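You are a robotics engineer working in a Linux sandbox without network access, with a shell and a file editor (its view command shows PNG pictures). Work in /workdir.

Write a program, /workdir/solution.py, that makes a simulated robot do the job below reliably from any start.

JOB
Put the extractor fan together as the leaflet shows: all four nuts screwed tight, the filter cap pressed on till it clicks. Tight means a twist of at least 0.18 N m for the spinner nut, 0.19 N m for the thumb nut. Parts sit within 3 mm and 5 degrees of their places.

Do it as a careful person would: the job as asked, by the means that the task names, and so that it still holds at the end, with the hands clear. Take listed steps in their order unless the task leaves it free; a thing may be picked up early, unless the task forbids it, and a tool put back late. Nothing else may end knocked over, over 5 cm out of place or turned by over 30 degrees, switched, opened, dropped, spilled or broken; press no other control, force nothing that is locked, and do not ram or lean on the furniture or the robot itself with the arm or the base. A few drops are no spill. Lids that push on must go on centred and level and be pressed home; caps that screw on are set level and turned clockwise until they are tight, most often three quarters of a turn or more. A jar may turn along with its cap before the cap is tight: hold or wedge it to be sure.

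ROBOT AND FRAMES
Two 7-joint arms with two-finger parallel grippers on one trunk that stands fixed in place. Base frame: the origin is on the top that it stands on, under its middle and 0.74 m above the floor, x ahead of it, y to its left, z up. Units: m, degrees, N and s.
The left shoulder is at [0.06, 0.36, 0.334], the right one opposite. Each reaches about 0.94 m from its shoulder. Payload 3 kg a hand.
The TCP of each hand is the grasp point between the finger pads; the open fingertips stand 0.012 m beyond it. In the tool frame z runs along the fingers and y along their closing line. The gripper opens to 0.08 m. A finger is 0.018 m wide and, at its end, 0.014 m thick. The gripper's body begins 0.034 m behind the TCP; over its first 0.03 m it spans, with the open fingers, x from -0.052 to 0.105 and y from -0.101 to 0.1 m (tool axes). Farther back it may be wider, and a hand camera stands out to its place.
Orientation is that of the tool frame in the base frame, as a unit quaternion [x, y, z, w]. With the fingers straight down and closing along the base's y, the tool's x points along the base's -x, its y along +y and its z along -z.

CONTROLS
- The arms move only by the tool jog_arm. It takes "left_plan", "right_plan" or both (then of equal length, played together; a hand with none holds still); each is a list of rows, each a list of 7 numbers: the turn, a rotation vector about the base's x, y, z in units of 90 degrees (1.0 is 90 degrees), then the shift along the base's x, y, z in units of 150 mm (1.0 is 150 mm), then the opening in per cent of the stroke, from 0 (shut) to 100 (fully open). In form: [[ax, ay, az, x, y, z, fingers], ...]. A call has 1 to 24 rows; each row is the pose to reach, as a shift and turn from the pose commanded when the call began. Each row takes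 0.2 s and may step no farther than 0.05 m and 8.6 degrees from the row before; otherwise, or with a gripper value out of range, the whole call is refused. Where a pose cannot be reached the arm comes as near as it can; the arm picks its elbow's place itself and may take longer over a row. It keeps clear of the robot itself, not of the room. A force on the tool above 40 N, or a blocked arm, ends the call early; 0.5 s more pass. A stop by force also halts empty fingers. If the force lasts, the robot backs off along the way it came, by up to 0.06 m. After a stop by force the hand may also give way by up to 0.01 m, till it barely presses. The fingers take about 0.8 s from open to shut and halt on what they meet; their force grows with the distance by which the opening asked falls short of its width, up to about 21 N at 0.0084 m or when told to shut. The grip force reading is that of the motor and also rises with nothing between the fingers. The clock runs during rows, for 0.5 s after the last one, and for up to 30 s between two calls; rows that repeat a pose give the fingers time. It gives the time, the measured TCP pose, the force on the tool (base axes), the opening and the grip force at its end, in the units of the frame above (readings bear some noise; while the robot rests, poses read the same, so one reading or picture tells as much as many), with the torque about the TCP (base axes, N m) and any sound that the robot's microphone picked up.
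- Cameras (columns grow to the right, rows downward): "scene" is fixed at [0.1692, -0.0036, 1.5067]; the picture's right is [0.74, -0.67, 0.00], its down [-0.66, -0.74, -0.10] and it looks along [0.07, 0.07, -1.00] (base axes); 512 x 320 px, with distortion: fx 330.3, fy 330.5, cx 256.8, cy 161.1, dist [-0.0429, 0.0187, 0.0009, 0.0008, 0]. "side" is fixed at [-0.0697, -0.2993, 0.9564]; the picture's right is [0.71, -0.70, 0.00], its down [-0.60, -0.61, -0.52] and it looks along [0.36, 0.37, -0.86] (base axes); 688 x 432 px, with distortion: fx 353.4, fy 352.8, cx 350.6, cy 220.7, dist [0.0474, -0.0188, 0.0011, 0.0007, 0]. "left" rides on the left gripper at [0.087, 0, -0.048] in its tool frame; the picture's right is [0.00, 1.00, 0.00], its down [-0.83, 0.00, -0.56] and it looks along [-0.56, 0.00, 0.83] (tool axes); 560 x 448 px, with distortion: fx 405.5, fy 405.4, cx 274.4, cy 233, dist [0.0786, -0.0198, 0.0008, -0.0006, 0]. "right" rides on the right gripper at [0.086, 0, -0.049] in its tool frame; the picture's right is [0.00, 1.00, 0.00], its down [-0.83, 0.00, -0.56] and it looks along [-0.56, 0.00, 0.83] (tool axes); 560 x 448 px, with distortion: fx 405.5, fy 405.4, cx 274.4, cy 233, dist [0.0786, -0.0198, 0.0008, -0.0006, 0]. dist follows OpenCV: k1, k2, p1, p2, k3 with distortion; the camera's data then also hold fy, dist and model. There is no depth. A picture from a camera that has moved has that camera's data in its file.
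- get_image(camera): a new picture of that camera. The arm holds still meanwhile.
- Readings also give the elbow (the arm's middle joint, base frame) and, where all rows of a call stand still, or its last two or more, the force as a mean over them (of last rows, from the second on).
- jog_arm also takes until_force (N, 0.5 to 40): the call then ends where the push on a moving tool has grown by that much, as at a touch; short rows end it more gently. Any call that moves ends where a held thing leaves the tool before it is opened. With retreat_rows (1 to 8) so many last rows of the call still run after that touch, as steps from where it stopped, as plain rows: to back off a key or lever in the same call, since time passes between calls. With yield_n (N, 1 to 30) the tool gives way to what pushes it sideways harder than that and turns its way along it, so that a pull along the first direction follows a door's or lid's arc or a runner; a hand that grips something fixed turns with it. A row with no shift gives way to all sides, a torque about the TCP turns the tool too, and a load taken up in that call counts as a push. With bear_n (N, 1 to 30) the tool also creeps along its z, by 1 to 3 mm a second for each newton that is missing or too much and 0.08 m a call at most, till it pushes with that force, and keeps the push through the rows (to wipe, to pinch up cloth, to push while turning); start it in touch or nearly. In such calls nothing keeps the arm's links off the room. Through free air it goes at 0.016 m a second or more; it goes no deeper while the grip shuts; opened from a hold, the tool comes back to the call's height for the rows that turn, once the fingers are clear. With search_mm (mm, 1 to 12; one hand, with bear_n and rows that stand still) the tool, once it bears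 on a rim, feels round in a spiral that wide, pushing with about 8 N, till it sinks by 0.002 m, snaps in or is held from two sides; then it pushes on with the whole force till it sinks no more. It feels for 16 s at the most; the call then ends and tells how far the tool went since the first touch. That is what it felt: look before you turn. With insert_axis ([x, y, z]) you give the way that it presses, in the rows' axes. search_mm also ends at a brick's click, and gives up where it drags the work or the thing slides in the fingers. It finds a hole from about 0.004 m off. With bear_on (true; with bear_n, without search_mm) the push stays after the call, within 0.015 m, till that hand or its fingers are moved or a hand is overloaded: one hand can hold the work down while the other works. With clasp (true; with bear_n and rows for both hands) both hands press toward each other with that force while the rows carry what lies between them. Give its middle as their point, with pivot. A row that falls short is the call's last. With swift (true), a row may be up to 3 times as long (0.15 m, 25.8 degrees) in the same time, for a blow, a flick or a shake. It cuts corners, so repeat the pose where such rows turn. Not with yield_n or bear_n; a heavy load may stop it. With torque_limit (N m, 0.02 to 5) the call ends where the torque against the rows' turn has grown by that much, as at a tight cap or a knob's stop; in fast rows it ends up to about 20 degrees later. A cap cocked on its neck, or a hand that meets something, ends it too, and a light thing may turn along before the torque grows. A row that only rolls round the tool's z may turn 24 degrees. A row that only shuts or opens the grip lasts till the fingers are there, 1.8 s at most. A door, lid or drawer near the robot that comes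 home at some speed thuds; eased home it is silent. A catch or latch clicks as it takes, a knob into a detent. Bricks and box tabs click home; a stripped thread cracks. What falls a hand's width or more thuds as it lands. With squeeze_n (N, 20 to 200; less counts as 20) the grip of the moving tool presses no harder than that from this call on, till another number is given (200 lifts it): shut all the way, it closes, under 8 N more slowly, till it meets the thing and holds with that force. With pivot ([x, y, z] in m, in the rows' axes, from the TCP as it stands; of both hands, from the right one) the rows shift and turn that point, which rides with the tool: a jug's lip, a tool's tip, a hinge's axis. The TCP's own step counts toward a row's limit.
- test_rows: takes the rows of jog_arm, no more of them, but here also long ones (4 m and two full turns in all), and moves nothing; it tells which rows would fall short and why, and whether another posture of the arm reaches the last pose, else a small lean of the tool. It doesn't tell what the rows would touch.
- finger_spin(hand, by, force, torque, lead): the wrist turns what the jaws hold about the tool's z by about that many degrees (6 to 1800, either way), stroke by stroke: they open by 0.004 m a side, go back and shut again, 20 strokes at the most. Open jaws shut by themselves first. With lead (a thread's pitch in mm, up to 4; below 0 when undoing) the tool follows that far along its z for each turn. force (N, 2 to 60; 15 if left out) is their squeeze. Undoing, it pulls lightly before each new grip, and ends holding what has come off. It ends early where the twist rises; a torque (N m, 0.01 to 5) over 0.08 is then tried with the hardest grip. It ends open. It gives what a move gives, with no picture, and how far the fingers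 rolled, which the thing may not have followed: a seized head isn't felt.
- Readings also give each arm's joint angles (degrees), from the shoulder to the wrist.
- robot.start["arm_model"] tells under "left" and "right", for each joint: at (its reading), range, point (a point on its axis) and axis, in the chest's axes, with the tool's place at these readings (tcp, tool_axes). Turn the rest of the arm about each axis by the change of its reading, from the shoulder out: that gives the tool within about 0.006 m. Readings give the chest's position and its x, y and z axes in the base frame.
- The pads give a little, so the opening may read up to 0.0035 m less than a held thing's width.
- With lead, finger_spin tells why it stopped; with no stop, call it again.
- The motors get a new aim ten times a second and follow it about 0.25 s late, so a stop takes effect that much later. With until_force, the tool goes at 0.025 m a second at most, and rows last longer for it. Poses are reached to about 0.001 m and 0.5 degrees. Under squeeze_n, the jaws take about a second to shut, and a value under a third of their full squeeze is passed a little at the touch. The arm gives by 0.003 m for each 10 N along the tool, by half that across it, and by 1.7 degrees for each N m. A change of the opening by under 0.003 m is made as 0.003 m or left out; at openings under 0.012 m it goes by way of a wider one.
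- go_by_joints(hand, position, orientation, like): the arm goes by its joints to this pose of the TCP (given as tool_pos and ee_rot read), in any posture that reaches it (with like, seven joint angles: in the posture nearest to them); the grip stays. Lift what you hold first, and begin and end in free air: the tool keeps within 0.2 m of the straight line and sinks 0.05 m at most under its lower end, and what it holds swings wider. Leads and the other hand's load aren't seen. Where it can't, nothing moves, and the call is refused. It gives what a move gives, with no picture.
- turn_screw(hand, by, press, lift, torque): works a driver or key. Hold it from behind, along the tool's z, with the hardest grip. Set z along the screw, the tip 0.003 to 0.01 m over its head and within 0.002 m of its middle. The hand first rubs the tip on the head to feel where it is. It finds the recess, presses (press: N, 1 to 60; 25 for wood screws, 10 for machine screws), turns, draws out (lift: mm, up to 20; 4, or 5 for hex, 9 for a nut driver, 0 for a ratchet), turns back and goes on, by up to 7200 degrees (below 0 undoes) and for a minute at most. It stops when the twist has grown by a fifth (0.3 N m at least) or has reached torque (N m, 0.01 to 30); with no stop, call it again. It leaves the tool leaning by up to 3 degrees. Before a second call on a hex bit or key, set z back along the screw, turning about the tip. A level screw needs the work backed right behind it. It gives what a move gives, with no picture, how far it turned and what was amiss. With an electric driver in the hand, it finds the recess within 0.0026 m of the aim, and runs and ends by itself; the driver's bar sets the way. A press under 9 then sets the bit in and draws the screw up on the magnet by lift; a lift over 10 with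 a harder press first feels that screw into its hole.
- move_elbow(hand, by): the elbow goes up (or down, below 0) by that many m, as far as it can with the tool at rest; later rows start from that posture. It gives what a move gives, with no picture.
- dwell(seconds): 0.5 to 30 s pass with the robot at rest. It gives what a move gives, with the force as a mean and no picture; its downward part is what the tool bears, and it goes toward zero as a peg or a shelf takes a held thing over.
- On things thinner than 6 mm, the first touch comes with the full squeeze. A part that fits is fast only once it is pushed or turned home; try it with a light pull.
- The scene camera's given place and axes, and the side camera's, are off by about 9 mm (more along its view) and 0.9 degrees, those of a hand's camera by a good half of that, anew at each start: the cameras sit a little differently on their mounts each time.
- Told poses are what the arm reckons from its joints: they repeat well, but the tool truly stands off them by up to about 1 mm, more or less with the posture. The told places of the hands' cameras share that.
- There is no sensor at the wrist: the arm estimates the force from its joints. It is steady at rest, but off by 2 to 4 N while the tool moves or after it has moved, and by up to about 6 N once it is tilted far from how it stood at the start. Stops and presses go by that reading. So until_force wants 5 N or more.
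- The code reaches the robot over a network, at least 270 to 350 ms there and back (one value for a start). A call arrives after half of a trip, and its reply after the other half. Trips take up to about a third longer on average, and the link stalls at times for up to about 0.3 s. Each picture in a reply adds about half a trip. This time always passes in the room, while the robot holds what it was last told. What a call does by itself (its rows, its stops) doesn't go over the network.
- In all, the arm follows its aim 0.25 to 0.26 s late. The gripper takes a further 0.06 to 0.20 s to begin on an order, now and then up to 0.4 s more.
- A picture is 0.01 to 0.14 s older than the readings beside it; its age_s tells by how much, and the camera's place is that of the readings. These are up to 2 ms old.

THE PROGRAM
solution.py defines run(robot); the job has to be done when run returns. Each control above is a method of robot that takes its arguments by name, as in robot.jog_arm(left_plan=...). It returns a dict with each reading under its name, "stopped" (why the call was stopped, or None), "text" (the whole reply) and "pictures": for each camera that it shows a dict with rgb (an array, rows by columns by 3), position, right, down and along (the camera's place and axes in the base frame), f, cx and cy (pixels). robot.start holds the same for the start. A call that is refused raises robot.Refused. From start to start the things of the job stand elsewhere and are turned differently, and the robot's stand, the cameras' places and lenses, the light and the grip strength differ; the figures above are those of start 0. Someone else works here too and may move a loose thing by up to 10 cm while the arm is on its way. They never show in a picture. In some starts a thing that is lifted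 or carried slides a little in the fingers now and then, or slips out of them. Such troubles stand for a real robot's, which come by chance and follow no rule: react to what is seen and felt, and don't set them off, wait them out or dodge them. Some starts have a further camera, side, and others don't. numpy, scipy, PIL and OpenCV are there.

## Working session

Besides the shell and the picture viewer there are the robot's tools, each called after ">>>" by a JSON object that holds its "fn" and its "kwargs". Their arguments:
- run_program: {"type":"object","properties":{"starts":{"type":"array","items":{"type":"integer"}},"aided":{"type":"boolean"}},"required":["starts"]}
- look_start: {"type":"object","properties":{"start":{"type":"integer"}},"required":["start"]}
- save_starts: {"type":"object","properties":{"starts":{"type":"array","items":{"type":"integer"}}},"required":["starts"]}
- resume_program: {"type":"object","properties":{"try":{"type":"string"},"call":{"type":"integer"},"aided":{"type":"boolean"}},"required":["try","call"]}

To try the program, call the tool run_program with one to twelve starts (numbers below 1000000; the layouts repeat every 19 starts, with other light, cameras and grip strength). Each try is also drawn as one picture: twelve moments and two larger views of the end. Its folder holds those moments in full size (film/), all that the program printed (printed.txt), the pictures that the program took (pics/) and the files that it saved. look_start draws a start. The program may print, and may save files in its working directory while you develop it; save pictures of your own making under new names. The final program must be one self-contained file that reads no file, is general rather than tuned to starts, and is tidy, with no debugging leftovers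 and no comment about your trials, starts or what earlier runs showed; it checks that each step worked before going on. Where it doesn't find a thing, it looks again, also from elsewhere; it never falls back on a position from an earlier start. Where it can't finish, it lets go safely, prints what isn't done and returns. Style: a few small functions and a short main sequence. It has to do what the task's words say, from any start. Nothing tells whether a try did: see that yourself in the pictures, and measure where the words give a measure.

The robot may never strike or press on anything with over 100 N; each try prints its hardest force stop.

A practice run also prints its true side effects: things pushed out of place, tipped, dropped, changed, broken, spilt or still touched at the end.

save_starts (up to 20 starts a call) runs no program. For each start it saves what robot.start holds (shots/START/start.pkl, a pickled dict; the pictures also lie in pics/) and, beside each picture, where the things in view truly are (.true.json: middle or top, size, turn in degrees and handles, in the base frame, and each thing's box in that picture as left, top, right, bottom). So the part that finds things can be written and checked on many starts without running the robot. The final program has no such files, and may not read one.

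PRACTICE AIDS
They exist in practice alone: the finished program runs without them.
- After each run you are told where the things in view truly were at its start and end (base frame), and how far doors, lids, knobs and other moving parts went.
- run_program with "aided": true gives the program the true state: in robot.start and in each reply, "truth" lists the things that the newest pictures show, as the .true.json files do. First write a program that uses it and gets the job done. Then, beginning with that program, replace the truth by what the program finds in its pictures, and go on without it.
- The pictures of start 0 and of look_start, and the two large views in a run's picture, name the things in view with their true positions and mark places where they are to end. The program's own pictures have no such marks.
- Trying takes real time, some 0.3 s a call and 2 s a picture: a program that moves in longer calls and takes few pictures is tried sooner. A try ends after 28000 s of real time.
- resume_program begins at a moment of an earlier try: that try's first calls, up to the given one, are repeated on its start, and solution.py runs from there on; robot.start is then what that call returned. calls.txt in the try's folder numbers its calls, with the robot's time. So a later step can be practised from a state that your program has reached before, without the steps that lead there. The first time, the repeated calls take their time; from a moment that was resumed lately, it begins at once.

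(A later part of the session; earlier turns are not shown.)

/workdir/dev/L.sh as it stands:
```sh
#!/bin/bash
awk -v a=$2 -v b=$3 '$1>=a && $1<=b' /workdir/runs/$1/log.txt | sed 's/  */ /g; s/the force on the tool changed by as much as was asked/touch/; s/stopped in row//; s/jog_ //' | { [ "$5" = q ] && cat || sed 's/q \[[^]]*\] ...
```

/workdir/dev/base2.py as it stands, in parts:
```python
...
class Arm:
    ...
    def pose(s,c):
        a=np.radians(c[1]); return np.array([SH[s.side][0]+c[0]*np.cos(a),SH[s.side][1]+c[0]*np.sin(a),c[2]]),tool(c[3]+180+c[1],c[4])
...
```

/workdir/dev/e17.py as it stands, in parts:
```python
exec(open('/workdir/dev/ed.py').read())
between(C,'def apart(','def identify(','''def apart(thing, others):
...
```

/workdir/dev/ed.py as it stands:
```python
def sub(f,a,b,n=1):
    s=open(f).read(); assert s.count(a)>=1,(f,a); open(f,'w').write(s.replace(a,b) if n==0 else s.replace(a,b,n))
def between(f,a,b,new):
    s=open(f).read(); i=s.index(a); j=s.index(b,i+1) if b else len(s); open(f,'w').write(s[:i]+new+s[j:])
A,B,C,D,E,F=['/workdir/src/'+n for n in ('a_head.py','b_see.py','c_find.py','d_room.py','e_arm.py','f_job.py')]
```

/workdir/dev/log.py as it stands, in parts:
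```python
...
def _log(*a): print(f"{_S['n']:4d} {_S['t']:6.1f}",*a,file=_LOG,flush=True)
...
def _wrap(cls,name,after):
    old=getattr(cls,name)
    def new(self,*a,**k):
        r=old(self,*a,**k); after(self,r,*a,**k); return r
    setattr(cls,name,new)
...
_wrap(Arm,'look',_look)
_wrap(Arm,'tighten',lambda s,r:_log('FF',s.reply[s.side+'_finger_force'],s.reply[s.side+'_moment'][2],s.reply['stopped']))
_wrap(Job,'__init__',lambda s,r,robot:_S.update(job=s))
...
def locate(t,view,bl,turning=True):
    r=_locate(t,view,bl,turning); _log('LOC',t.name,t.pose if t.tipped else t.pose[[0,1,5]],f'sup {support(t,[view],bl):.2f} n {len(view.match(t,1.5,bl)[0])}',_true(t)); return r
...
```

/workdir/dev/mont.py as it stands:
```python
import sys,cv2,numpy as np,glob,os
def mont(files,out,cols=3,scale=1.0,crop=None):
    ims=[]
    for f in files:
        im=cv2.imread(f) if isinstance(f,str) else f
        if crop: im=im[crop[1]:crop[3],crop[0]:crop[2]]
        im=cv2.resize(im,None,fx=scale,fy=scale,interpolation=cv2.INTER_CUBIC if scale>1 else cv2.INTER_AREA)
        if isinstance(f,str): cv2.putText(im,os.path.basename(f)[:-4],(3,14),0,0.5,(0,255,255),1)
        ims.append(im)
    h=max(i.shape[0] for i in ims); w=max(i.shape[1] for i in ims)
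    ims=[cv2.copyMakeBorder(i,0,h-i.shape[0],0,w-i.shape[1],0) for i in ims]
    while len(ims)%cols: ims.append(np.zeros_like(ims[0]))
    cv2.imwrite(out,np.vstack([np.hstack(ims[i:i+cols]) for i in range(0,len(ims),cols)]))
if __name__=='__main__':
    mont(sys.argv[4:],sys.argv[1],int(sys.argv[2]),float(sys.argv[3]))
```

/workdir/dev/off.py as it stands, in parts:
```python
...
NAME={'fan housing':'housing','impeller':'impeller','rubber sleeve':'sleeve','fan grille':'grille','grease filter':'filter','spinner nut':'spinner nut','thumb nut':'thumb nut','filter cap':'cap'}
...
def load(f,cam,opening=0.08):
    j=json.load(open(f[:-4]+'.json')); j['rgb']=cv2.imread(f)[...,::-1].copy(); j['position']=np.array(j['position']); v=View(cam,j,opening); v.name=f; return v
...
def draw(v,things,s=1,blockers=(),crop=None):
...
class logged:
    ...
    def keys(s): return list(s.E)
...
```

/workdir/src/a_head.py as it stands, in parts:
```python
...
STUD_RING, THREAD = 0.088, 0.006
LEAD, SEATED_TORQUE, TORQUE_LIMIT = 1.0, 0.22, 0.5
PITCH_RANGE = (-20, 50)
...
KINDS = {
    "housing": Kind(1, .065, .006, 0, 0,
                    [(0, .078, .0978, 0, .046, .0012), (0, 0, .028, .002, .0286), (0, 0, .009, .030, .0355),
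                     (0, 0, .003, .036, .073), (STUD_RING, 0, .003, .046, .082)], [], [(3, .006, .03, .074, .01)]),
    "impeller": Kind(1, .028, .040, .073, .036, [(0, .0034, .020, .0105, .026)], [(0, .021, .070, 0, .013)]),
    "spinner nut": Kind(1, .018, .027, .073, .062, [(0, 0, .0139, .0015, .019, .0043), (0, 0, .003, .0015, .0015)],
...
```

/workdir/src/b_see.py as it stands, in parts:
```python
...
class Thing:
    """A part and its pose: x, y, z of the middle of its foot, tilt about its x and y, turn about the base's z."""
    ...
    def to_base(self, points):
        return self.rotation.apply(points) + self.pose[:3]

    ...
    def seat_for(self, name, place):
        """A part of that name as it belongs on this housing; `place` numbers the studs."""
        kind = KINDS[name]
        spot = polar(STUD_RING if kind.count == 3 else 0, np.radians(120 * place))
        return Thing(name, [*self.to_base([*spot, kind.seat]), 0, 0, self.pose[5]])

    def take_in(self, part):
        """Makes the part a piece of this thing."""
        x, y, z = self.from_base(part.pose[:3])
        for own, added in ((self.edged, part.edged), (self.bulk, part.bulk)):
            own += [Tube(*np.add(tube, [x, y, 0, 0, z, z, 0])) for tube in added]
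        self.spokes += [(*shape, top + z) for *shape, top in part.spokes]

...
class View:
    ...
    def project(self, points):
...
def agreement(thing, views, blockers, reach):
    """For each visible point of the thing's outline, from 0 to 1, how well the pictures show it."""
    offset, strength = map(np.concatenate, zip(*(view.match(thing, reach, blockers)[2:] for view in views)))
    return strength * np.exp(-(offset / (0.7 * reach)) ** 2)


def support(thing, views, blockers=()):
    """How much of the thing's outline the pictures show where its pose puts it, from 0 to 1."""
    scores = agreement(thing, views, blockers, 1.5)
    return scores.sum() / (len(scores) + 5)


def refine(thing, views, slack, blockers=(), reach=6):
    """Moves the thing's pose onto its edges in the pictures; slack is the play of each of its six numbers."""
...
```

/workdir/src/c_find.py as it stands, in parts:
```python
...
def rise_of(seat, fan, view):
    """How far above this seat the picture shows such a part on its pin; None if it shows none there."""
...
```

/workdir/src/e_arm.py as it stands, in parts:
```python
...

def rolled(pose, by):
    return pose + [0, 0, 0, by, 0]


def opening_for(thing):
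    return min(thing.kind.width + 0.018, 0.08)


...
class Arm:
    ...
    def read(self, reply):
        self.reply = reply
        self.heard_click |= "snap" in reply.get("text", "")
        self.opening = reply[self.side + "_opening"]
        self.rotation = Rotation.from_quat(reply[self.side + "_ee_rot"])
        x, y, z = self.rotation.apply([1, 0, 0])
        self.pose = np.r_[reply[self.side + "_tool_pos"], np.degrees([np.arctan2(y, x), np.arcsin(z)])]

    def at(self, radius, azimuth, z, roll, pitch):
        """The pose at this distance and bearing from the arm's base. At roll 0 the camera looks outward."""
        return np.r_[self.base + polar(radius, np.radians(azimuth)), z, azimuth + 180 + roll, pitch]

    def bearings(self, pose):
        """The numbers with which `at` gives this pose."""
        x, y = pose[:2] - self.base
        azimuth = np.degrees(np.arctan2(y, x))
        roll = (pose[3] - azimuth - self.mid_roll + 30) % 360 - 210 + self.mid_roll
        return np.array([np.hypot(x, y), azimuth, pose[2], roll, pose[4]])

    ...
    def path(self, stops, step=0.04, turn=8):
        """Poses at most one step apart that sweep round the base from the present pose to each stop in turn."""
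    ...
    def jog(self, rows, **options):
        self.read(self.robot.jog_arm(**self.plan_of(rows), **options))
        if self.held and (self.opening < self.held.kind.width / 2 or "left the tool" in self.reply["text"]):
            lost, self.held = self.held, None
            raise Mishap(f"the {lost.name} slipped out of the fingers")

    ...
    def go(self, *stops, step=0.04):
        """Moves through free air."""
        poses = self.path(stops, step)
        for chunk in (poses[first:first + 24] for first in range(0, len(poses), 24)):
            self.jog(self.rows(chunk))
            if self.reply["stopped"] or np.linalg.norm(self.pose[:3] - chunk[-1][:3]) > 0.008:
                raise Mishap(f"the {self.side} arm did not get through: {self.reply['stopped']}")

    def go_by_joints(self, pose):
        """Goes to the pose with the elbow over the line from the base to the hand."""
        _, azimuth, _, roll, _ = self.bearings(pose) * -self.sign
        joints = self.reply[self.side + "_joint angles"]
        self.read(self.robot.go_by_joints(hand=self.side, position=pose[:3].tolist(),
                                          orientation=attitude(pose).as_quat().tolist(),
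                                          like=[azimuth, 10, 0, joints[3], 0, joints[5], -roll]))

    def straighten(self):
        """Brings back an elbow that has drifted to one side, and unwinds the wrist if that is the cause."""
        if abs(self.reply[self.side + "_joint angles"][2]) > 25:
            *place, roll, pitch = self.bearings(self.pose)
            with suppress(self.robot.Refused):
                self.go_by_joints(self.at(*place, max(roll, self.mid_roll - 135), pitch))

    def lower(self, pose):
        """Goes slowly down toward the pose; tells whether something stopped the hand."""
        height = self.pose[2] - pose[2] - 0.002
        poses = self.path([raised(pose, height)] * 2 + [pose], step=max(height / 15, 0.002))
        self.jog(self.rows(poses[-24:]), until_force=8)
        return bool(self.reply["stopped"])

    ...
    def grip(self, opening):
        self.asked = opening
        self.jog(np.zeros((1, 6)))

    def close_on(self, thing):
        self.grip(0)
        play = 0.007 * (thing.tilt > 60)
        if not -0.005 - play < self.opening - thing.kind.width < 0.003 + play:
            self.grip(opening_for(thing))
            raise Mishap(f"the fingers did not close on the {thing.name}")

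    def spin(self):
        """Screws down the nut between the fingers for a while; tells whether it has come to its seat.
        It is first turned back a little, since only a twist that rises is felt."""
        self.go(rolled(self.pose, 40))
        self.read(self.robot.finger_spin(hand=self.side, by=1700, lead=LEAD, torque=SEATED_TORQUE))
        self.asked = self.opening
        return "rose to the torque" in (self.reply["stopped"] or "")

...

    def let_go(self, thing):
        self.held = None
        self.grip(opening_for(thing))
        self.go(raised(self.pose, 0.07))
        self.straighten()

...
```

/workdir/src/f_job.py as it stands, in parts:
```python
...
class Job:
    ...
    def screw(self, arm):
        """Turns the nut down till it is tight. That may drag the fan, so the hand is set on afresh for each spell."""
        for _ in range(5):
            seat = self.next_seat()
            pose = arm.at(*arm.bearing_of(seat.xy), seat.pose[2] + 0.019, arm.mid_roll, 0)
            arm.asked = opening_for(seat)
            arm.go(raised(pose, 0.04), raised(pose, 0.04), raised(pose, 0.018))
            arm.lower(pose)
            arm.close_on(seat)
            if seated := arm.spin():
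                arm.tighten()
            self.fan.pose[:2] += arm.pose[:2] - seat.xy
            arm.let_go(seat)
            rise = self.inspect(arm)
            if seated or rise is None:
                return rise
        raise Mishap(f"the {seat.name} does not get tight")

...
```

```bash
cd /workdir && cat > dev/t46.py <<'EOF'
exec(open('/workdir/dev/off.py').read())
ims=[]
for s,n in (('035_start103',383),('035_start103',428),('035_start106',273),('035_start103',365)):
    V=logged(f'runs/{s}'); v=V[n]; e=v.e
    fan=Thing('housing',V[min(k for k in V.keys() if k>n)].e['fan']); w=[n for n,k in KINDS.items() for _ in range(k.count) if n!='housing']
    while len(w)>len(e['wanted']): fan.take_in(fan.seat_for(w[0],w.count(w[0]))); w.pop(0)
    seat=fan.seat_for(w[0],w.count(w[0])); g=Thing(seat.name,seat.pose+[0,0,.006*(n!=365),0,0,0])
    print(s,n,support(g,[v],[fan]),[ (t['centre'],t['tilt']) for t in e['truth'] if t['name']=='thumb nut' and np.linalg.norm(t['centre'][:2]-seat.xy)<.01],seat.xy,rise_of(seat,fan,v))
    ims.append(np.vstack([draw(v,[g],4,[fan],110),draw(v,[g],4,[g,Thing('housing',[*g.xy,0.1])][:0]+[fan],110)*0+cv2.getRectSubPix(cv2.resize(np.ascontiguousarray(v.shot['rgb'][...,::-1]),None,fx=4,fy=4,interpolation=cv2.INTER_CUBIC),(440,440),tuple(map(float,v.project(g.to_base([0,0,.011]))*4)))]))
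cv2.imwrite('/workdir/tmp/a.png',np.hstack(ims))
EOF
python3 dev/t46.py; bash dev/L.sh 035_start106 268 274 170;  bash dev/L.sh 035_start103 497 510 200
```

```text
035_start103 383 0.3582354835741372 [([0.335, -0.111, 0.085], 0)] [ 0.3371 -0.1103] None
035_start103 428 0.28505027729306825 [([0.335, -0.111, 0.085], 0)] [ 0.3369 -0.1101] None
035_start106 273 0.275616693743903 [([0.412, -0.137, 0.085], 0)] [ 0.4112 -0.1355] None
035_start103 365 0.5056799486207331 [([0.485, -0.088, 0.079], 0)] [ 0.487  -0.0881] 0.00034239546276639
 268 736.1 HELD thumb nut err [ 0.1 -0.5] dz -0.2 tilt 0
 268 736.1 LOC housing [ 0.3922 -0.0502 -1.3443] sup 0.58 n 1292 err [-0.8 0.8] dz 0.5 tilt 0 yaw -0.0
 269 738.8 . l [ 0.4118 -0.1366 0.1068] w 0.0249 F [-1.9, 2.2, 2.1]  
 270 742.0 l {'until_force': 8} [ 0.4128 -0.137 0.093 ] w 0.0251 F [2.8, -1.2, -1.5]  [' 12 (left hand): touch']
 271 743.3 . l [ 0.4118 -0.1359 0.0932] w 0.0429 F [0.1, 1.2, 0.1]  
 272 744.7 . l [ 0.4117 -0.1352 0.1627] w 0.0429 F [-0.2, 1.1, 0.4]  
 273 744.7 LOC housing [ 0.3917 -0.0497 -1.3474] sup 0.60 n 1409 err [-1.3 1.3] dz 0.5 tilt 0 yaw -0.2
 273 744.7 INSPECT thumb nut None 0.18 err [-0.8 1.5] dz 6.0 tilt 0
 273 744.7 MISHAP the thumb nut is not seen in its place
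 274 752.1 . l [0.4286 0.4356 0.4561] w 0.0429 F [0.0, -0.2, 0.2]  

 497 1499.1 . l [ 0.335 -0.1092 0.1336] w 0.08 F [-1.0, -1.1, 0.3]  
 498 1499.1 LOC housing [ 0.4056 -0.055 -0.3722] sup 0.60 n 1256 err [1.6 1. ] dz 0.5 tilt 0 yaw -0.3
 499 1499.1 LOC housing [ 0.4056 -0.055 -0.3715] sup 0.54 n 1373 err [1.6 1. ] dz 0.5 tilt 0 yaw -0.3
 499 1499.1 INSPECT thumb nut 6.6 0.4 err [1.9 0.9] dz 6.0 tilt 0
 500 1504.4 . l [ 0.3369 -0.1103 0.108 ] w 0.043 F [-0.9, -0.5, 0.3]  
 501 1507.7 l {'until_force': 8} [ 0.3369 -0.111 0.0898] w 0.043 F [-0.9, -0.8, 0.3]  
 502 1509.7 . l [ 0.3363 -0.111 0.09 ] w 0.0249 F [-3.9, -3.1, 0.8]  
 503 1511.9 . l [ 0.3362 -0.111 0.0901] w 0.0248 F [-5.3, -1.3, 1.7]  
 504 1576.8 l fing {'by': 1700, 'lead': 1.0, 'torque': 0.22} [ 0.3328 -0.1074 0.0842] w 0.0399 F [-2.6, -1.4, -0.8]  ['fingers rolled: 1120.0', 'strokes: 7']
 505 1578.3 . l [ 0.3328 -0.1074 0.0842] w 0.0429 F [-2.6, -1.6, -0.7]  
 506 1579.6 . l [ 0.333 -0.1071 0.1536] w 0.0429 F [0.2, -0.6, -0.4]  
 507 1581.7 l go_b [ 0.3565 -0.0431 0.1137] w 0.0429 F [-0.2, -0.2, 2.9]  ['stopped (left hand): the force on the tool passed its limit at 40 N (the readings are from after the stop)']
 508 1581.7 LOC housing [ 0.4086 -0.043 -0.4363] sup 0.47 n 1649 err [1.6 1. ] dz 0.5 tilt 0 yaw -1.0
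 508 1581.7 INSPECT thumb nut 0.8 0.23 err [0.6 2.5] dz 3.0 tilt 0
 510 1593.4 . l [0.4635 0.2304 0.3853] w 0.0429 F [-1.1, -2.0, 0.2]  
```

View /workdir/tmp/a.png

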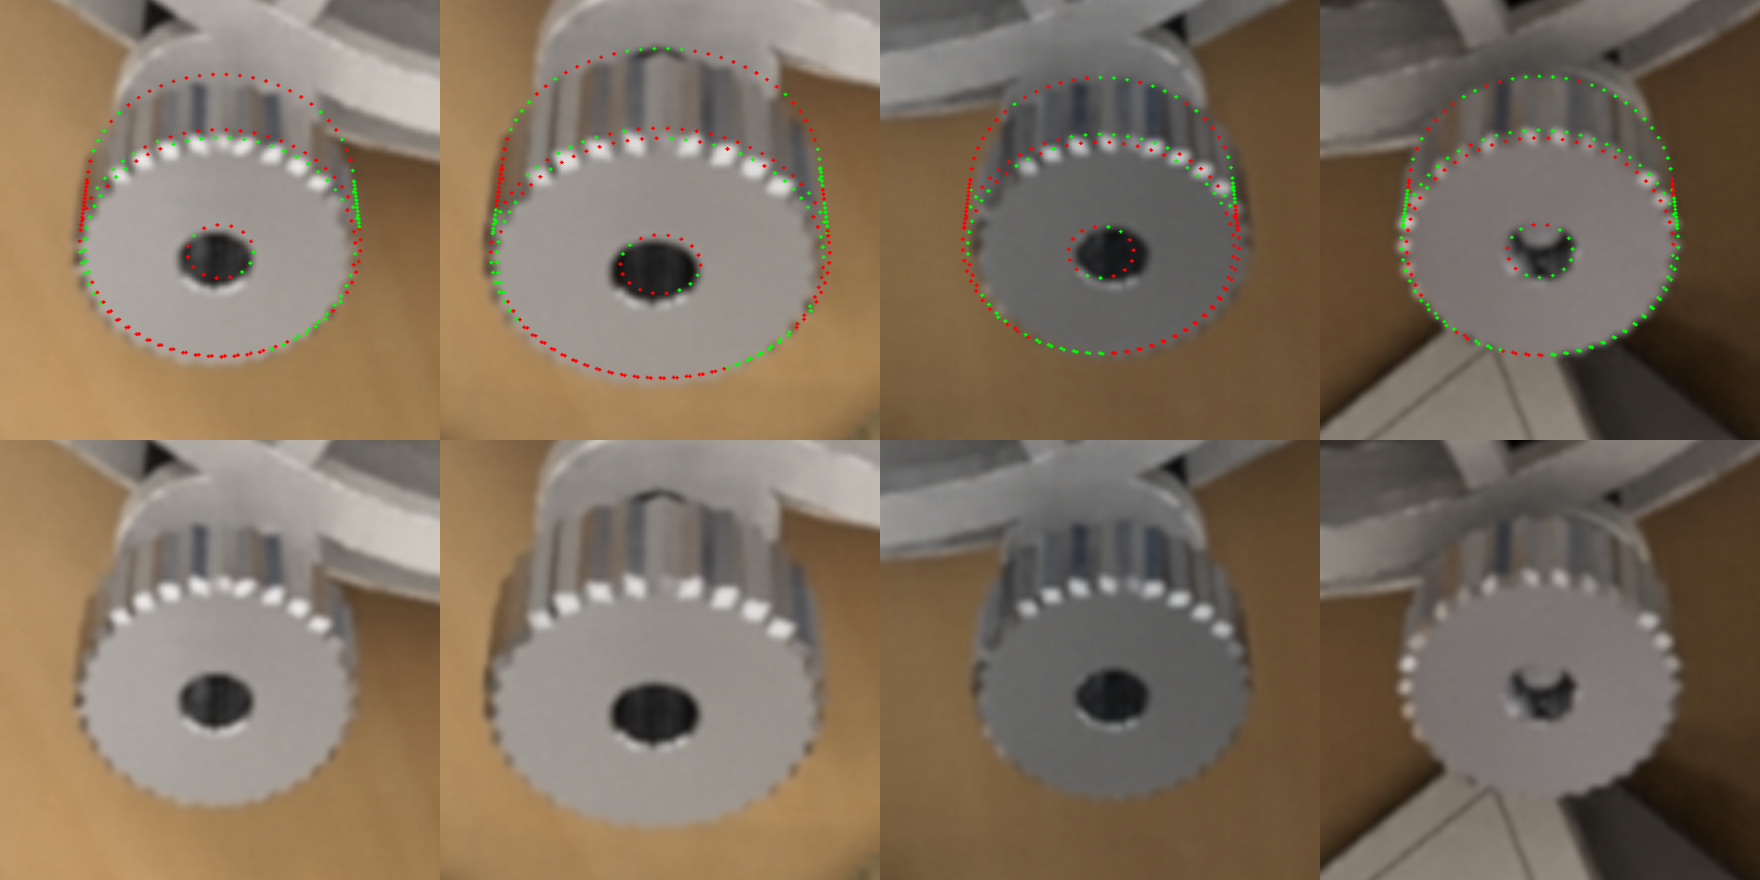

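>>> {"fn": "resume_program", "kwargs": {"try": "035_start104", "call": 326, "aided": true}}

```text
start 104: the program ran to its end; ended at 1126 s after 41 calls; force stops 1, the hardest at 40 N; side effects: vent nut is still touched; picture: runs/036_start104/film.png
truly, at the start (base frame, m): fan housing middle [0.288, 0.33, 0.042], turned 3.0 degrees; impeller middle [0.175, 0.108, 0.013], turned 10.0 degrees; rubber sleeve middle [0.396, 0.121, 0.01], turned 127.0 degrees; rubber sleeve middle [0.438, 0.285, 0.01], turned 77.0 degrees; rubber sleeve middle [0.437, 0.186, 0.01], turned -138.0 degrees; fan grille middle [0.303, 0.648, 0.015], turned -169.0 degrees; grease filter middle [0.327, -0.189, 0.009], turned 159.0 degrees; spinner nut middle [0.463, 0.112, 0.01], turned -59.0 degrees; thumb nut middle [0.434, -0.007, 0.008], turned 74.0 degrees; thumb nut middle [0.307, 0.123, 0.008], turned 13.0 degrees; thumb nut middle [0.305, 0.04, 0.008], turned 28.0 degrees; filter cap middle [0.472, 0.58, 0.009], turned -97.0 degrees; leaflet middle [0.614, 0.243, 0.133], turned -93.0 degrees
truly, at the end (base frame, m): fan housing middle [0.424, -0.114, 0.042], turned -71.0 degrees; impeller middle [0.426, -0.115, 0.049], turned -23.0 degrees; rubber sleeve middle [0.407, -0.2, 0.056], turned 81.0 degrees; rubber sleeve middle [0.508, -0.085, 0.056], turned 10.0 degrees; rubber sleeve middle [0.358, -0.056, 0.056], turned -77.0 degrees; fan grille middle [0.418, -0.107, 0.081], turned 49.0 degrees; grease filter middle [0.19, -0.135, 0.009], turned 150.0 degrees; spinner nut middle [0.424, -0.114, 0.072], turned -9.0 degrees; thumb nut middle [0.407, -0.2, 0.079], turned 45.0 degrees; thumb nut middle [0.307, 0.123, 0.008], turned 13.0 degrees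; thumb nut middle [0.305, 0.04, 0.008], turned 28.0 degrees; filter cap middle [0.472, 0.58, 0.009], turned -97.0 degrees; pot brush middle [0.335, -0.355, 0.041], turned 180.0 degrees; pump spring middle [0.25, -0.32, 0.013], turned 180.0 degrees; brush cup middle [0.23, -0.39, 0.024], turned 180.0 degrees; pump collar middle [0.355, -0.465, 0.015], turned 180.0 degrees
left (127.0, [0.425, -0.114])
stroke 60 3 {} (126.0, [0.424, -0.113]) 21.1 -0.06  []
stroke 60 3 {} (125.0, [0.423, -0.113]) 21.1 -0.08  []
stroke 120 6 {} (125.0, [0.423, -0.113]) 21.0 -0.11  []
stroke 120 24 {} (120.0, [0.423, -0.112]) 21.1 -0.13  []
stroke 120 24 {} (119.0, [0.425, -0.113]) 20.5 -0.23  []
stroke 120 24 {} (117.0, [0.424, -0.113]) 20.9 -0.12  []
spin (116.0, [0.425, -0.113]) None ['fingers rolled: 200.0', 'strokes: 2']
spin (116.0, [0.424, -0.114]) None ['fingers rolled: 200.0', 'strokes: 3']
row 1 steps farther than a row can; nothing moved
```

```bash
cd /workdir && bash dev/L.sh 035_start103 500 510 150 q | cut -c1-150; python3 - <<'EOF'
import re,glob,numpy as np
rows=[]
for f in sorted(glob.glob('/workdir/runs/03[05]_*/log.txt')):
    prev=None
    for l in open(f):
        m=re.search(r' ([lr]) (jog_|go_b|fing).*?\[([-\d. e]+)\] w .* q \[([^]]*)\]',l)
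        if m:
            p=np.array(m.group(3).split(),float); q=np.array(m.group(4).split(),float)
            if m.group(2)=='go_b' and prev[0]==m.group(1): rows.append((prev[1][2],np.abs(q-prev[2]).max(),prev[2][2],f[-20:-8],l.split()[0],prev[2],q))
            prev=(m.group(1),p,q)
print(len(rows),'low',sum(r[0]<0.2 for r in rows))
for r in sorted(rows,key=lambda r:-r[1])[:10]: print(round(r[0],3),*r[1:])
print(np.percentile([r[1] for r in rows],[10,50,90]))
EOF
cat > dev/t47.py <<'EOF'
exec(open('/workdir/dev/off.py').read())
for s,n in (('035_start103',383),('035_start103',428),('035_start106',273),('035_start103',365)):
    V=logged(f'runs/{s}'); view=V[n]; e=view.e
    fan=Thing('housing',V[min(k for k in V.keys() if k>n)].e['fan']); w=[n for n,k in KINDS.items() for _ in range(k.count) if n!='housing']
    while len(w)>len(e['wanted']): fan.take_in(fan.seat_for(w[0],w.count(w[0]))); w.pop(0)
    seat=fan.seat_for(w[0],w.count(w[0]))
    for sl in (.0002,.0005,.001):
        guesses = [Thing(seat.name, seat.pose + [0, 0, rise, 0, 0, 0]) for rise in np.arange(0, seat.slide, 0.003)]
        scores = [refine(guess, [view], [sl, sl, .003, 0, 0, .003], [fan], reach=4) for guess in guesses]
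        best = guesses[np.argmax(scores)]
        bare, covered = agreement(fan, [view], [], 1.5), agreement(fan, [view], [best], 1.5)
        print(s,n,sl,np.round(scores,2),round((bare.sum() - covered.sum() + 2) / (len(bare) - len(covered) + 4),2),len(bare)-len(covered),(best.pose-seat.pose)[:3]*1000)
EOF
python3 dev/t47.py; grep -l "rise_of" dev/t*.py
```

```text
 500 1504.4 . l [ 0.3369 -0.1103 0.108 ] w 0.043 F [-0.9, -0.5, 0.3] q [ 27 24 31 128 -23 33 -31] 
 501 1507.7 l {'until_force': 8} [ 0.3369 -0.111 0.0898] w 0.043 F [-0.9, -0.8, 0.3] q [ 28 27 30 127 -25 32 -30] 
 502 1509.7 . l [ 0.3363 -0.111 0.09 ] w 0.0249 F [-3.9, -3.1, 0.8] q [ 28 27 30 127 -25 32 -30] 
 503 1511.9 . l [ 0.3362 -0.111 0.0901] w 0.0248 F [-5.3, -1.3, 1.7] q [ 36 25 22 128 -19 30 6] 
 504 1576.8 l fing {'by': 1700, 'lead': 1.0, 'torque': 0.22} [ 0.3328 -0.1074 0.0842] w 0.0399 F [-2.6, -1.4, -0.8] q [ 0 44 58 125 -56 44 -192] ['fin
 505 1578.3 . l [ 0.3328 -0.1074 0.0842] w 0.0429 F [-2.6, -1.6, -0.7] q [ 0 44 58 125 -56 44 -192] 
 506 1579.6 . l [ 0.333 -0.1071 0.1536] w 0.0429 F [0.2, -0.6, -0.4] q [ -8 37 68 126 -48 48 -196] 
 507 1581.7 l go_b [ 0.3565 -0.0431 0.1137] w 0.0429 F [-0.2, -0.2, 2.9] q [ 7 28 48 125 -29 54 -195] ['stopped (left hand): the force on the tool pas
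 508 1581.7 LOC housing [ 0.4086 -0.043 -0.4363] sup 0.47 n 1649 err [1.6 1. ] dz 0.5 tilt 0 yaw -1.0
 508 1581.7 INSPECT thumb nut 0.8 0.23 err [0.6 2.5] dz 3.0 tilt 0
 510 1593.4 . l [0.4635 0.2304 0.3853] w 0.0429 F [-1.1, -2.0, 0.2] q [-112 35 140 136 -32 72 -88] 

440 low 351
0.159 304.0 95.0 /035_start97 383 [ -26.   93.   95.  138.  -88.   95. -209.] [120.   4. -57. 145.   7.  33.  95.]
0.48 129.0 130.0 035_start103 512 [-139.   28.  130.  112.  -10.  120.   20.] [-23. -16.   1. 112.   0. 118.   0.]
0.157 104.0 -96.0 035_start100 329 [146.  21. -96. 152.  38.  36. 117.] [ 42.  -4.   3. 153.   2.  30.  87.]
0.156 103.0 -96.0 035_start106 306 [134.  19. -96. 152.  35.  35. 118.] [ 31.  -3.   1. 153.   2.  30.  86.]
0.157 103.0 92.0 /035_start97 412 [ -55.   27.   92.  150.  -45.   40. -207.] [  48.   -3.   -6.  152.   -1.   30. -182.]
0.157 98.0 95.0 035_start102 342 [ -36.   23.   95.  151.  -39.   37. -176.] [  62.   -3.    2.  153.    0.   30. -182.]
0.158 91.0 90.0 /035_start95 353 [ -37.   36.   90.  147.  -53.   47. -201.] [  54.   -2.    4.  151.    0.   31. -182.]
0.156 87.0 90.0 035_start102 333 [ -31.   36.   90.  147.  -53.   47. -202.] [  56.   -2.    7.  151.    0.   31. -182.]
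0.159 86.0 89.0 /030_start87 430 [ -38.   34.   89.  146.  -51.   46. -202.] [  48.   -1.    8.  150.    0.   31. -182.]
0.158 82.0 84.0 035_start101 431 [ -42.   29.   84.  143.  -45.   43. -205.] [  40.    2.    5.  146.   -1.   32. -181.]
[25.  43.  75.1]
035_start103 383 0.0002 [0.21 0.56 0.57 0.57 0.55] 0.35 95 [-0.3653  0.1138  7.0008]
035_start103 383 0.0005 [0.25 0.58 0.58 0.58 0.57] 0.35 95 [-0.5144  0.017   6.8275]
035_start103 383 0.001 [0.26 0.58 0.58 0.58 0.58] 0.35 95 [-0.5471 -0.0428  6.7633]
035_start103 428 0.0002 [0.15 0.52 0.52 0.52 0.12] 0.42 96 [-0.4268  0.1773  6.6321]
035_start103 428 0.0005 [0.16 0.52 0.53 0.53 0.1 ] 0.42 94 [-0.6385 -0.0338  6.377 ]
035_start103 428 0.001 [0.18 0.52 0.53 0.53 0.12] 0.42 94 [-0.7833 -0.3027  6.0764]
035_start106 273 0.0002 [0.19 0.5  0.49 0.49 0.28] 0.35 94 [ 0.5844 -0.1146  6.3933]
035_start106 273 0.0005 [0.19 0.52 0.52 0.52 0.3 ] 0.35 94 [ 0.8016 -0.1096  6.3946]
035_start106 273 0.001 [0.19 0.52 0.52 0.52 0.47] 0.35 94 [ 0.8385 -0.0668  6.4523]
035_start103 365 0.0002 [0.53 0.53 0.27 0.21 0.2 ] 0.13 115 [-0.2009  0.0493  0.3424]
035_start103 365 0.0005 [0.56 0.56 0.27 0.21 0.21] 0.15 120 [-0.5392  0.3823  0.99  ]
035_start103 365 0.001 [0.57 0.57 0.28 0.21 0.2 ] 0.15 120 [-0.7934  0.6168  1.4631]
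dev/t19.py
dev/t46.py
```

```bash
cd /workdir && python3 - <<'EOF'
import re,glob,numpy as np
out=[]
for f in sorted(glob.glob('/workdir/runs/035_*/log.txt')):
    L=[l for l in open(f) if re.search(r' q \[',l)]
    Q=[np.array(re.search(r' q \[([^]]*)\]',l).group(1).split(),float) for l in L]
    for i,l in enumerate(L):
        if ' fing ' in l and 'rose' in l: out.append((l.split()[2],Q[i-1][[2,6]],Q[i][[2,6]],Q[i+1][[2,6]],Q[i+3][[2,6]]))
for o in out[::3]: print(*o)
out=[]
for f in sorted(glob.glob('/workdir/runs/035_*/log.txt')):
    L=[l for l in open(f) if re.search(r' q \[',l)]
    Q=[np.array(re.search(r' q \[([^]]*)\]',l).group(1).split(),float) for l in L]
    for i,l in enumerate(L):
        if ' fing ' in l and 'rose' not in l: out.append((l.split()[2],Q[i-1][[2,6]],Q[i][[2,6]],Q[i+2][[2,6]]))
print()
for o in out[::5]: print(*o)
EOF
cat dev/t19.py; bash dev/L.sh 035_start97 378 392 150 q | cut -c1-130
```

```text
l [-11. -13.] [  42. -117.] [ 32. -64.] [ 34. -78.]
l [-11. -12.] [  40. -140.] [ 30. -88.] [  33. -102.]
l [ -9. -11.] [  45. -126.] [ 35. -74.] [  42. -111.]
l [-16. -16.] [  39. -132.] [ 28. -78.] [ 31. -91.]
r [ 16. -79.] [-14.  40.] [ -4. -13.] [-5. -4.]
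l [-10. -11.] [  24. -146.] [ 15. -90.] [  23. -132.]
l [-17. -16.] [  40. -119.] [ 29. -66.] [  40. -118.]
l [-13. -14.] [-10. -10.] [-21.  43.] [-13.   7.]
r [ 15. -80.] [-13.  38.] [ -2. -14.] [-4. -5.]
l [-16. -15.] [  39. -137.] [ 29. -85.] [ 31. -94.]
r [  9. -83.] [-18.  57.] [-7.  3.] [-18.  58.]
l [-22. -19.] [-21.  -4.] [-32.  48.] [-21.  -4.]
l [-12. -14.] [  42. -134.] [ 32. -81.] [  42. -134.]
l [-10. -10.] [-7. -4.] [-15.  54.] [-5. -4.]
l [ 0. -7.] [  7. -70.] [ 4. -9.] [  9. -69.]
r [ 24. -73.] [-8. 56.] [4. 3.] [ 2. 14.]

l [ -5. -10.] [  58. -200.] [  82. -204.]
l [-2. -9.] [  53. -198.] [  80. -203.]
l [ -9. -12.] [  58. -202.] [  84. -205.]
l [-5. -9.] [  65. -199.] [  90. -202.]
l [-16. -16.] [  45. -190.] [  52. -193.]
r [ 11. -81.] [-40. 118.] [-81. 119.]
r [ 28. -72.] [-43. 119.] [-85. 119.]
l [-17. -17.] [  46. -190.] [  53. -194.]
l [ -8. -12.] [  52. -196.] [  65. -202.]
l [11. -2.] [  58. -195.] [  83. -200.]
l [-12. -12.] [  51. -170.] [  94. -192.]
l [-21. -19.] [  48. -172.] [  57. -177.]
l [-12. -12.] [  60. -191.] [  83. -196.]
r [  6. -85.] [  3. 106.] [  4. 104.]
r [  9. -81.] [-27. 118.] [-38. 118.]
exec(open('/workdir/dev/off.py').read())
import time,re,collections
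rng=np.random.default_rng(0); out=collections.defaultdict(list)
for s in sys.argv[1:]:
    V=logged(f'runs/{s}'); L=open(f'runs/{s}/log.txt').read()
    for n,name in re.findall(r'^ *(\d+) +[\d.]+ INSPECT ([a-z ]+?) (?:None|[-\d])',L,re.M):
        v=V[int(n)]; true,on=true_fan(v)
        k=int(np.argmin([np.linalg.norm(true.seat_for(name,k).xy-v.tcp[:2]) for k in range(3)])) if KINDS[name].count==3 else 0
        fan=fan_of(v,(name,k)); dz=[d for a,b,d in on if (a,b)==(name,k)]
        fan.pose+=[*rng.normal(0,.0005,2),0,0,0,0]
        locate(fan,v,[],[fan.seat_for(name,k)])
        r=rise_of(fan.seat_for(name,k),fan,v)
        out[name,bool(dz)].append(f"{rise_of.score:.2f}"+(f"/{(r-dz[0])*1000:.1f}" if dz and r is not None else '')+('' if abs(fan.pose[5]-true.pose[5])<.02 else f'YAW{s}:{n}'))
for k in sorted(out): print(k,' '.join(sorted(out[k])))
 378 1504.2 . l [ 0.2782 -0.0421 0.0896] w 0.0387 F [0.9, 3.0, 2.4] q [ 7 22 49 144 -38 26 -186] 
 379 1505.6 . l [ 0.2777 -0.0422 0.0895] w 0.0246 F [-1.0, 2.9, 3.7] q [ 7 22 49 144 -38 26 -186] 
 380 1511.4 l {'torque_limit': 0.5} [ 0.2778 -0.0419 0.09 ] w 0.0253 F [-2.0, 9.5, 3.6] q [ -25 79 82 138 -88 77 -208] 
 380 1511.4 FF 26.7 -0.12 None
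 381 1513.5 . l [ 0.2778 -0.0418 0.0899] w 0.0432 F [-0.5, 3.8, 0.8] q [ -25 79 82 138 -88 76 -208] 
 382 1514.7 . l [ 0.2786 -0.0428 0.1593] w 0.0432 F [0.6, 3.1, 2.1] q [ -26 93 95 138 -88 95 -209] 
 383 1523.5 . l go_b [ 0.2787 -0.0425 0.1591] w 0.0432 F [1.8, 3.4, 1.2] q [120 4 -57 145 7 33 95] 
 384 1523.5 LOC housing [ 0.3616 -0.0121 -0.7071] sup 0.46 n 2309 err [1.6 0.9] dz 0.5 tilt 0 yaw -0.5
 384 1523.5 INSPECT thumb nut -1.1 0.47 err [1.6 0.5] dz -0.0 tilt 0
 384 1523.5 DONE 3 left
 385 1523.5 PLAN thumb nut ('left', array([ 0.719, -48.566, 0.016, -21.434, 0. ]))
 386 1523.5 PLAN thumb nut ('left', array([ 0.719, -48.566, 0.016, -21.434, 0. ]))
 387 1533.6 . l [ 0.5356 -0.1792 0.1158] w 0.0432 F [-2.2, 2.8, 1.1] q [ 64 47 -20 84 18 53 -31] 
 388 1533.6 LOC thumb nut [ 0.5381 -0.1792 0. ] sup 0.65 n 189 err [ 0.1 -0.2] dz 0.0 tilt 0
 389 1535.4 . l [ 0.5386 -0.1802 0.0569] w 0.0432 F [0.4, 1.9, 3.1] q [ 63 53 -19 82 20 48 -32] 
 390 1535.4 LOC thumb nut [ 0.5381 -0.1796 -0. ] sup 0.53 n 265 err [ 0.1 -0.6] dz -0.0 tilt 0
 391 1537.0 . l [ 0.5384 -0.1786 0.0358] w 0.0432 F [0.5, 2.6, 1.9] q [ 62 55 -18 81 21 47 -32] 
 392 1540.2 l {'until_force': 8} [ 0.5377 -0.18 0.016 ] w 0.0432 F [-0.8, 1.9, 4.7] q [ 62 58 -17 79 20 46 -32] 
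```

```bash
cd /workdir && python3 - <<'EOF'
exec(open('/workdir/dev/ed.py').read())
between(E,"    def spin(self):","    def let_go",
'''    def wind_to(self, roll):
        """Rolls the hand, where it stands, to so many degrees from the middle of its range."""
        self.go(self.at(*self.bearings(self.pose)[:3], self.mid_roll + roll, 0))

    def spin(self, nut):
        """Screws down the nut between the fingers for a while; tells whether it has come to its seat.
        It is first turned back a little, since only a twist that rises is felt."""
        self.wind_to(40)
        self.read(self.robot.finger_spin(hand=self.side, by=1700, lead=LEAD, torque=SEATED_TORQUE))
        seated = "rose to the torque" in (self.reply["stopped"] or "")
        self.grip(opening_for(nut))
        self.wind_to(0)
        return seated

    def stroke(self, nut, by, step, **options):
        """Turns the nut clockwise with the hardest grip; tells whether the stroke ended early."""
        self.wind_to(by / 2)
        self.close_on(nut)
        self.jog([[0, 0, -turn / 90, 0, 0, 0] for turn in range(step, by + 1, step)], **options)
        stopped = self.reply["stopped"]
        self.grip(opening_for(nut))
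        return bool(stopped)

    def tighten(self, nut):
        """Turns a seated nut on, well past the twist that is asked, since its reading is unsteady. Fingers that
        slide round the nut before that get a quick stroke, in which they hold better."""
        if not self.stroke(nut, by=60, step=3, torque_limit=AMPLE_TORQUE):
            self.stroke(nut, by=120, step=24)

''')
sub(E,"def rolled(pose, by):\n    return pose + [0, 0, 0, by, 0]\n\n\n","")
sub(A,"TORQUE_LIMIT","AMPLE_TORQUE")
sub(F,"arm.spin():\n                arm.tighten()","arm.spin(seat):\n                arm.tighten(seat)")
between(E,"    def straighten(self):","    def lower",
'''    def straighten(self):
        """Brings back an elbow that has drifted to one side."""
        if abs(self.reply[self.side + "_joint angles"][2]) > 25:
            with suppress(self.robot.Refused):
                self.go_by_joints(self.pose)

''')
sub('/workdir/dev/log.py',"_wrap(Arm,'tighten',lambda s,r:_log('FF',s.reply[s.side+'_finger_force'],s.reply[s.side+'_moment'][2],s.reply['stopped']))","_wrap(Arm,'close_on',lambda s,r,t:t.name=='spinner nut' and _log('FF',s.reply[s.side+'_finger_force']))")
EOF
cat > dev/t48.py <<'EOF'
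exec(open('/workdir/dev/off.py').read())
import re,collections
out=[]
for d in sorted(sum((glob.glob(f'/workdir/runs/{r}_*') for r in sys.argv[2:]),[])):
    V=logged(d); L=open(d+'/log.txt').read(); K=V.keys()
    for n,name in re.findall(r'^ *(\d+) +[\d.]+ INSPECT ([a-z ]+?) (?:None|[-\d])',L,re.M):
        n=int(n); later=[k for k in K if k>n]
        view=V[n]; e=view.e
        if not later or not e['truth'] or not any(t['name']=='fan housing' for t in e['truth']): continue
        fan=Thing('housing',V.E[later[0]][0]['fan']); w=[a for a,k in KINDS.items() for _ in range(k.count) if a!='housing']
        while len(w)>len(e['wanted']): fan.take_in(fan.seat_for(w[0],w.count(w[0]))); w.pop(0)
        seat=fan.seat_for(w[0],w.count(w[0]))
        on=[t['foot_top_z'][0]-seat.pose[2] for t in e['truth'] if NAME.get(t['name'])==name and np.linalg.norm(t['centre'][:2]-seat.xy)<.014 and t['foot_top_z'][0]>seat.pose[2]-.002]
        guesses = [Thing(seat.name, seat.pose + [0, 0, rise, 0, 0, 0]) for rise in np.arange(0, seat.slide, 0.003)]
        scores = [refine(guess, [view], [.0002, .0002, .003, 0, 0, .003], [fan], reach=4) for guess in guesses]
        best = guesses[np.argmax(scores)]
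        bare, covered = agreement(fan, [view], [], 1.5), agreement(fan, [view], [best], 1.5)
        out.append((name,bool(on),max(scores),(bare.sum() - covered.sum() + 2) / (len(bare) - len(covered) + 4),(best.pose[2]-seat.pose[2]-on[0]) if on else 0,os.path.basename(d),n))
pickle.dump(out,open(sys.argv[1],'wb'))
EOF
(python3 dev/t48.py tmp/i1.pkl 030 025 & python3 dev/t48.py tmp/i2.pkl 035 029 028; wait); python3 - <<'EOF'
import pickle,numpy as np
o=pickle.load(open('/workdir/tmp/i1.pkl','rb'))+pickle.load(open('/workdir/tmp/i2.pkl','rb'))
for name in dict.fromkeys(r[0] for r in o):
    P=[r for r in o if r[0]==name and r[1]]; N=[r for r in o if r[0]==name and not r[1]]
    print(name,len(P),'worst ratio',[(round(r[2],2),round(r[3],2)) for r in sorted(P,key=lambda r:r[2]/r[3])[:7]],'lowest',[(round(r[2],2),round(r[3],2)) for r in sorted(P,key=lambda r:r[2])[:4]],'dz',np.percentile([r[4] for r in P],[0,2,98,100]).round(4))
    print('   absent',len(N),[(round(r[2],2),round(r[3],2)) for r in sorted(N,key=lambda r:-r[2]/r[3])[:9]])
EOF
```

```text
impeller 35 worst ratio [(np.float64(0.64), np.float64(0.18)), (np.float64(0.42), np.float64(0.12)), (np.float64(0.47), np.float64(0.13)), (np.float64(0.7), np.float64(0.18)), (np.float64(0.58), np.float64(0.14)), (np.float64(0.63), np.float64(0.15)), (np.float64(0.55), np.float64(0.13))] lowest [(np.float64(0.42), np.float64(0.12)), (np.float64(0.44), np.float64(0.07)), (np.float64(0.45), np.float64(0.09)), (np.float64(0.47), np.float64(0.13))] dz [-0.0021 -0.0013  0.0012  0.0014]
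   absent 6 [(np.float64(0.13), np.float64(0.43)), (np.float64(0.13), np.float64(0.51)), (np.float64(0.13), np.float64(0.55)), (np.float64(0.11), np.float64(0.48)), (np.float64(0.09), np.float64(0.59)), (np.float64(0.07), np.float64(0.62))]
spinner nut 120 worst ratio [(np.float64(0.1), np.float64(0.1)), (np.float64(0.15), np.float64(0.1)), (np.float64(0.1), np.float64(0.05)), (np.float64(0.14), np.float64(0.07)), (np.float64(0.14), np.float64(0.07)), (np.float64(0.16), np.float64(0.05)), (np.float64(0.21), np.float64(0.06))] lowest [(np.float64(0.1), np.float64(0.1)), (np.float64(0.1), np.float64(0.05)), (np.float64(0.13), np.float64(0.03)), (np.float64(0.14), np.float64(0.07))] dz [-0.0071 -0.0062  0.0021  0.0035]
   absent 2 [(np.float64(0.08), np.float64(0.06)), (np.float64(0.07), np.float64(0.68))]
sleeve 107 worst ratio [(np.float64(0.0), np.float64(0.5)), (np.float64(0.0), np.float64(0.5)), (np.float64(0.71), np.float64(0.14)), (np.float64(0.79), np.float64(0.15)), (np.float64(0.8), np.float64(0.15)), (np.float64(0.67), np.float64(0.13)), (np.float64(0.57), np.float64(0.1))] lowest [(np.float64(0.0), np.float64(0.5)), (np.float64(0.0), np.float64(0.5)), (np.float64(0.56), np.float64(0.07)), (np.float64(0.56), np.float64(0.08))] dz [-0.0017 -0.0012  0.0006  0.0022]
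   absent 43 [(np.float64(0.64), np.float64(0.82)), (np.float64(0.29), np.float64(0.46)), (np.float64(0.19), np.float64(0.45)), (np.float64(0.21), np.float64(0.51)), (np.float64(0.16), np.float64(0.45)), (np.float64(0.18), np.float64(0.59)), (np.float64(0.13), np.float64(0.45)), (np.float64(0.14), np.float64(0.51)), (np.float64(0.13), np.float64(0.54))]
grille 35 worst ratio [(np.float64(0.73), np.float64(0.12)), (np.float64(0.76), np.float64(0.12)), (np.float64(0.78), np.float64(0.12)), (np.float64(0.75), np.float64(0.11)), (np.float64(0.73), np.float64(0.1)), (np.float64(0.75), np.float64(0.11)), (np.float64(0.73), np.float64(0.1))] lowest [(np.float64(0.65), np.float64(0.09)), (np.float64(0.66), np.float64(0.08)), (np.float64(0.66), np.float64(0.07)), (np.float64(0.67), np.float64(0.09))] dz [-0.0011 -0.0008  0.0017  0.0017]
   absent 2 [(np.float64(0.09), np.float64(0.54)), (np.float64(0.08), np.float64(0.56))]
thumb nut 367 worst ratio [(np.float64(0.1), np.float64(0.29)), (np.float64(0.15), np.float64(0.29)), (np.float64(0.1), np.float64(0.18)), (np.float64(0.07), np.float64(0.12)), (np.float64(0.19), np.float64(0.32)), (np.float64(0.07), np.float64(0.1)), (np.float64(0.17), np.float64(0.24))] lowest [(np.float64(0.07), np.float64(0.1)), (np.float64(0.07), np.float64(0.12)), (np.float64(0.08), np.float64(0.11)), (np.float64(0.1), np.float64(0.18))] dz [-0.0076 -0.0046  0.0044  0.0102]
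   absent 47 [(np.float64(0.18), np.float64(0.15)), (np.float64(0.19), np.float64(0.19)), (np.float64(0.18), np.float64(0.22)), (np.float64(0.17), np.float64(0.27)), (np.float64(0.16), np.float64(0.28)), (np.float64(0.14), np.float64(0.24)), (np.float64(0.17), np.float64(0.3)), (np.float64(0.17), np.float64(0.32)), (np.float64(0.09), np.float64(0.32))]
filter 32 worst ratio [(np.float64(0.8), np.float64(0.08)), (np.float64(0.75), np.float64(0.07)), (np.float64(0.81), np.float64(0.07)), (np.float64(0.67), np.float64(0.05)), (np.float64(0.78), np.float64(0.06)), (np.float64(0.75), np.float64(0.06)), (np.float64(0.76), np.float64(0.06))] lowest [(np.float64(0.67), np.float64(0.05)), (np.float64(0.68), np.float64(0.05)), (np.float64(0.7), np.float64(0.05)), (np.float64(0.7), np.float64(0.05))] dz [-0.0013 -0.001   0.0014  0.0016]
   absent 1 [(np.float64(0.2), np.float64(0.66))]
cap 32 worst ratio [(np.float64(0.91), np.float64(0.07)), (np.float64(0.94), np.float64(0.07)), (np.float64(0.91), np.float64(0.06)), (np.float64(0.91), np.float64(0.05)), (np.float64(0.87), np.float64(0.05)), (np.float64(0.91), np.float64(0.05)), (np.float64(0.92), np.float64(0.05))] lowest [(np.float64(0.87), np.float64(0.04)), (np.float64(0.87), np.float64(0.05)), (np.float64(0.87), np.float64(0.04)), (np.float64(0.88), np.float64(0.03))] dz [-0.0005 -0.0005  0.0016  0.0019]
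   absent 1 [(np.float64(0.3), np.float64(0.26))]
```

```bash
cd /workdir && python3 - <<'EOF'
s=open('dev/t48.py').read()
s=s.replace("V.E[later[0]][0]['fan']","e['fan']").replace("        on=[t","        whole=deepcopy(fan); whole.take_in(seat); sup=locate(whole,view,[],seat.at_studs); fan.pose=whole.pose; seat=fan.seat_for(w[0],w.count(w[0]))\n        on=[t").replace("if not later or","if name not in ('spinner nut','thumb nut','cap') or").replace("os.path.basename(d),n))","os.path.basename(d),n,sup))")
open('dev/t48.py','w').write(s)
EOF
cat > dev/t48b.py <<'EOF'
import pickle,numpy as np
o=pickle.load(open('/workdir/tmp/i1.pkl','rb'))+pickle.load(open('/workdir/tmp/i2.pkl','rb'))
f=lambda R:' '.join(f'{r[2]:.2f}/{r[3]:.2f}' for r in R)
for name in dict.fromkeys(r[0] for r in o):
    P=[r for r in o if r[0]==name and r[1]]; N=[r for r in o if r[0]==name and not r[1]]
    print(name,len(P),'worst ratio',f(sorted(P,key=lambda r:r[2]/r[3])[:10]),'lowest',f(sorted(P,key=lambda r:r[2])[:8]),'dz',np.percentile([r[4] for r in P],[0,2,98,100]).round(4))
    print('   absent',len(N),f(sorted(N,key=lambda r:-r[2]/r[3])[:9]),'highest',f(sorted(N,key=lambda r:-r[2])[:5]))
    print('   odd',[(r[5][-11:],r[6],round(r[2],2),round(r[4]*1000,1)) for r in P if r[2]<.3 or abs(r[4])>.0025][:12])
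EOF
time (python3 dev/t48.py tmp/i1.pkl 030 025 & python3 dev/t48.py tmp/i2.pkl 035 029 028; wait); python3 dev/t48b.py | sed 's/np.float64//g'
```

```text
spinner nut 120 worst ratio 0.21/0.06 0.44/0.09 0.39/0.06 0.57/0.09 0.43/0.06 0.43/0.06 0.52/0.07 0.48/0.07 0.37/0.05 0.32/0.04 lowest 0.21/0.06 0.31/0.03 0.32/0.02 0.32/0.04 0.33/0.04 0.33/0.03 0.34/0.04 0.34/0.03 dz [-0.0024 -0.0017  0.0011  0.0035]
   absent 2 0.08/0.06 0.07/0.68 highest 0.08/0.06 0.07/0.68
   odd [('030_start89', 144, (0.32), (3.5)), ('030_start93', 183, (0.21), (0.8))]
thumb nut 367 worst ratio 0.52/0.42 0.44/0.35 0.50/0.35 0.57/0.35 0.49/0.27 0.51/0.28 0.57/0.29 0.56/0.27 0.53/0.26 0.62/0.30 lowest 0.30/0.07 0.37/0.11 0.37/0.09 0.37/0.10 0.40/0.14 0.40/0.10 0.40/0.11 0.41/0.08 dz [-0.0045 -0.0021  0.0014  0.0038]
   absent 49 0.19/0.15 0.19/0.19 0.16/0.18 0.18/0.22 0.17/0.25 0.15/0.24 0.18/0.30 0.18/0.31 0.16/0.28 highest 0.19/0.19 0.19/0.15 0.18/0.22 0.18/0.31 0.18/0.30
   odd [('025_start71', 434, (0.48), (-2.6)), ('030_start83', 290, (0.47), (-4.5)), ('030_start84', 345, (0.45), (3.8)), ('030_start90', 346, (0.37), (-2.5)), ('35_start104', 353, (0.45), (-3.5))]
cap 64 worst ratio 0.91/0.07 0.94/0.07 0.91/0.06 0.91/0.05 0.87/0.05 0.88/0.05 0.91/0.05 0.92/0.05 0.93/0.05 0.87/0.04 lowest 0.85/0.03 0.85/0.03 0.86/0.04 0.87/0.04 0.87/0.04 0.87/0.05 0.87/0.04 0.88/0.03 dz [-0.0005 -0.0005  0.0019  0.0019]
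   absent 1 0.30/0.33 highest 0.30/0.33
   odd []
real	8m20.710s
user	13m3.495s
sys	0m0.464s
```

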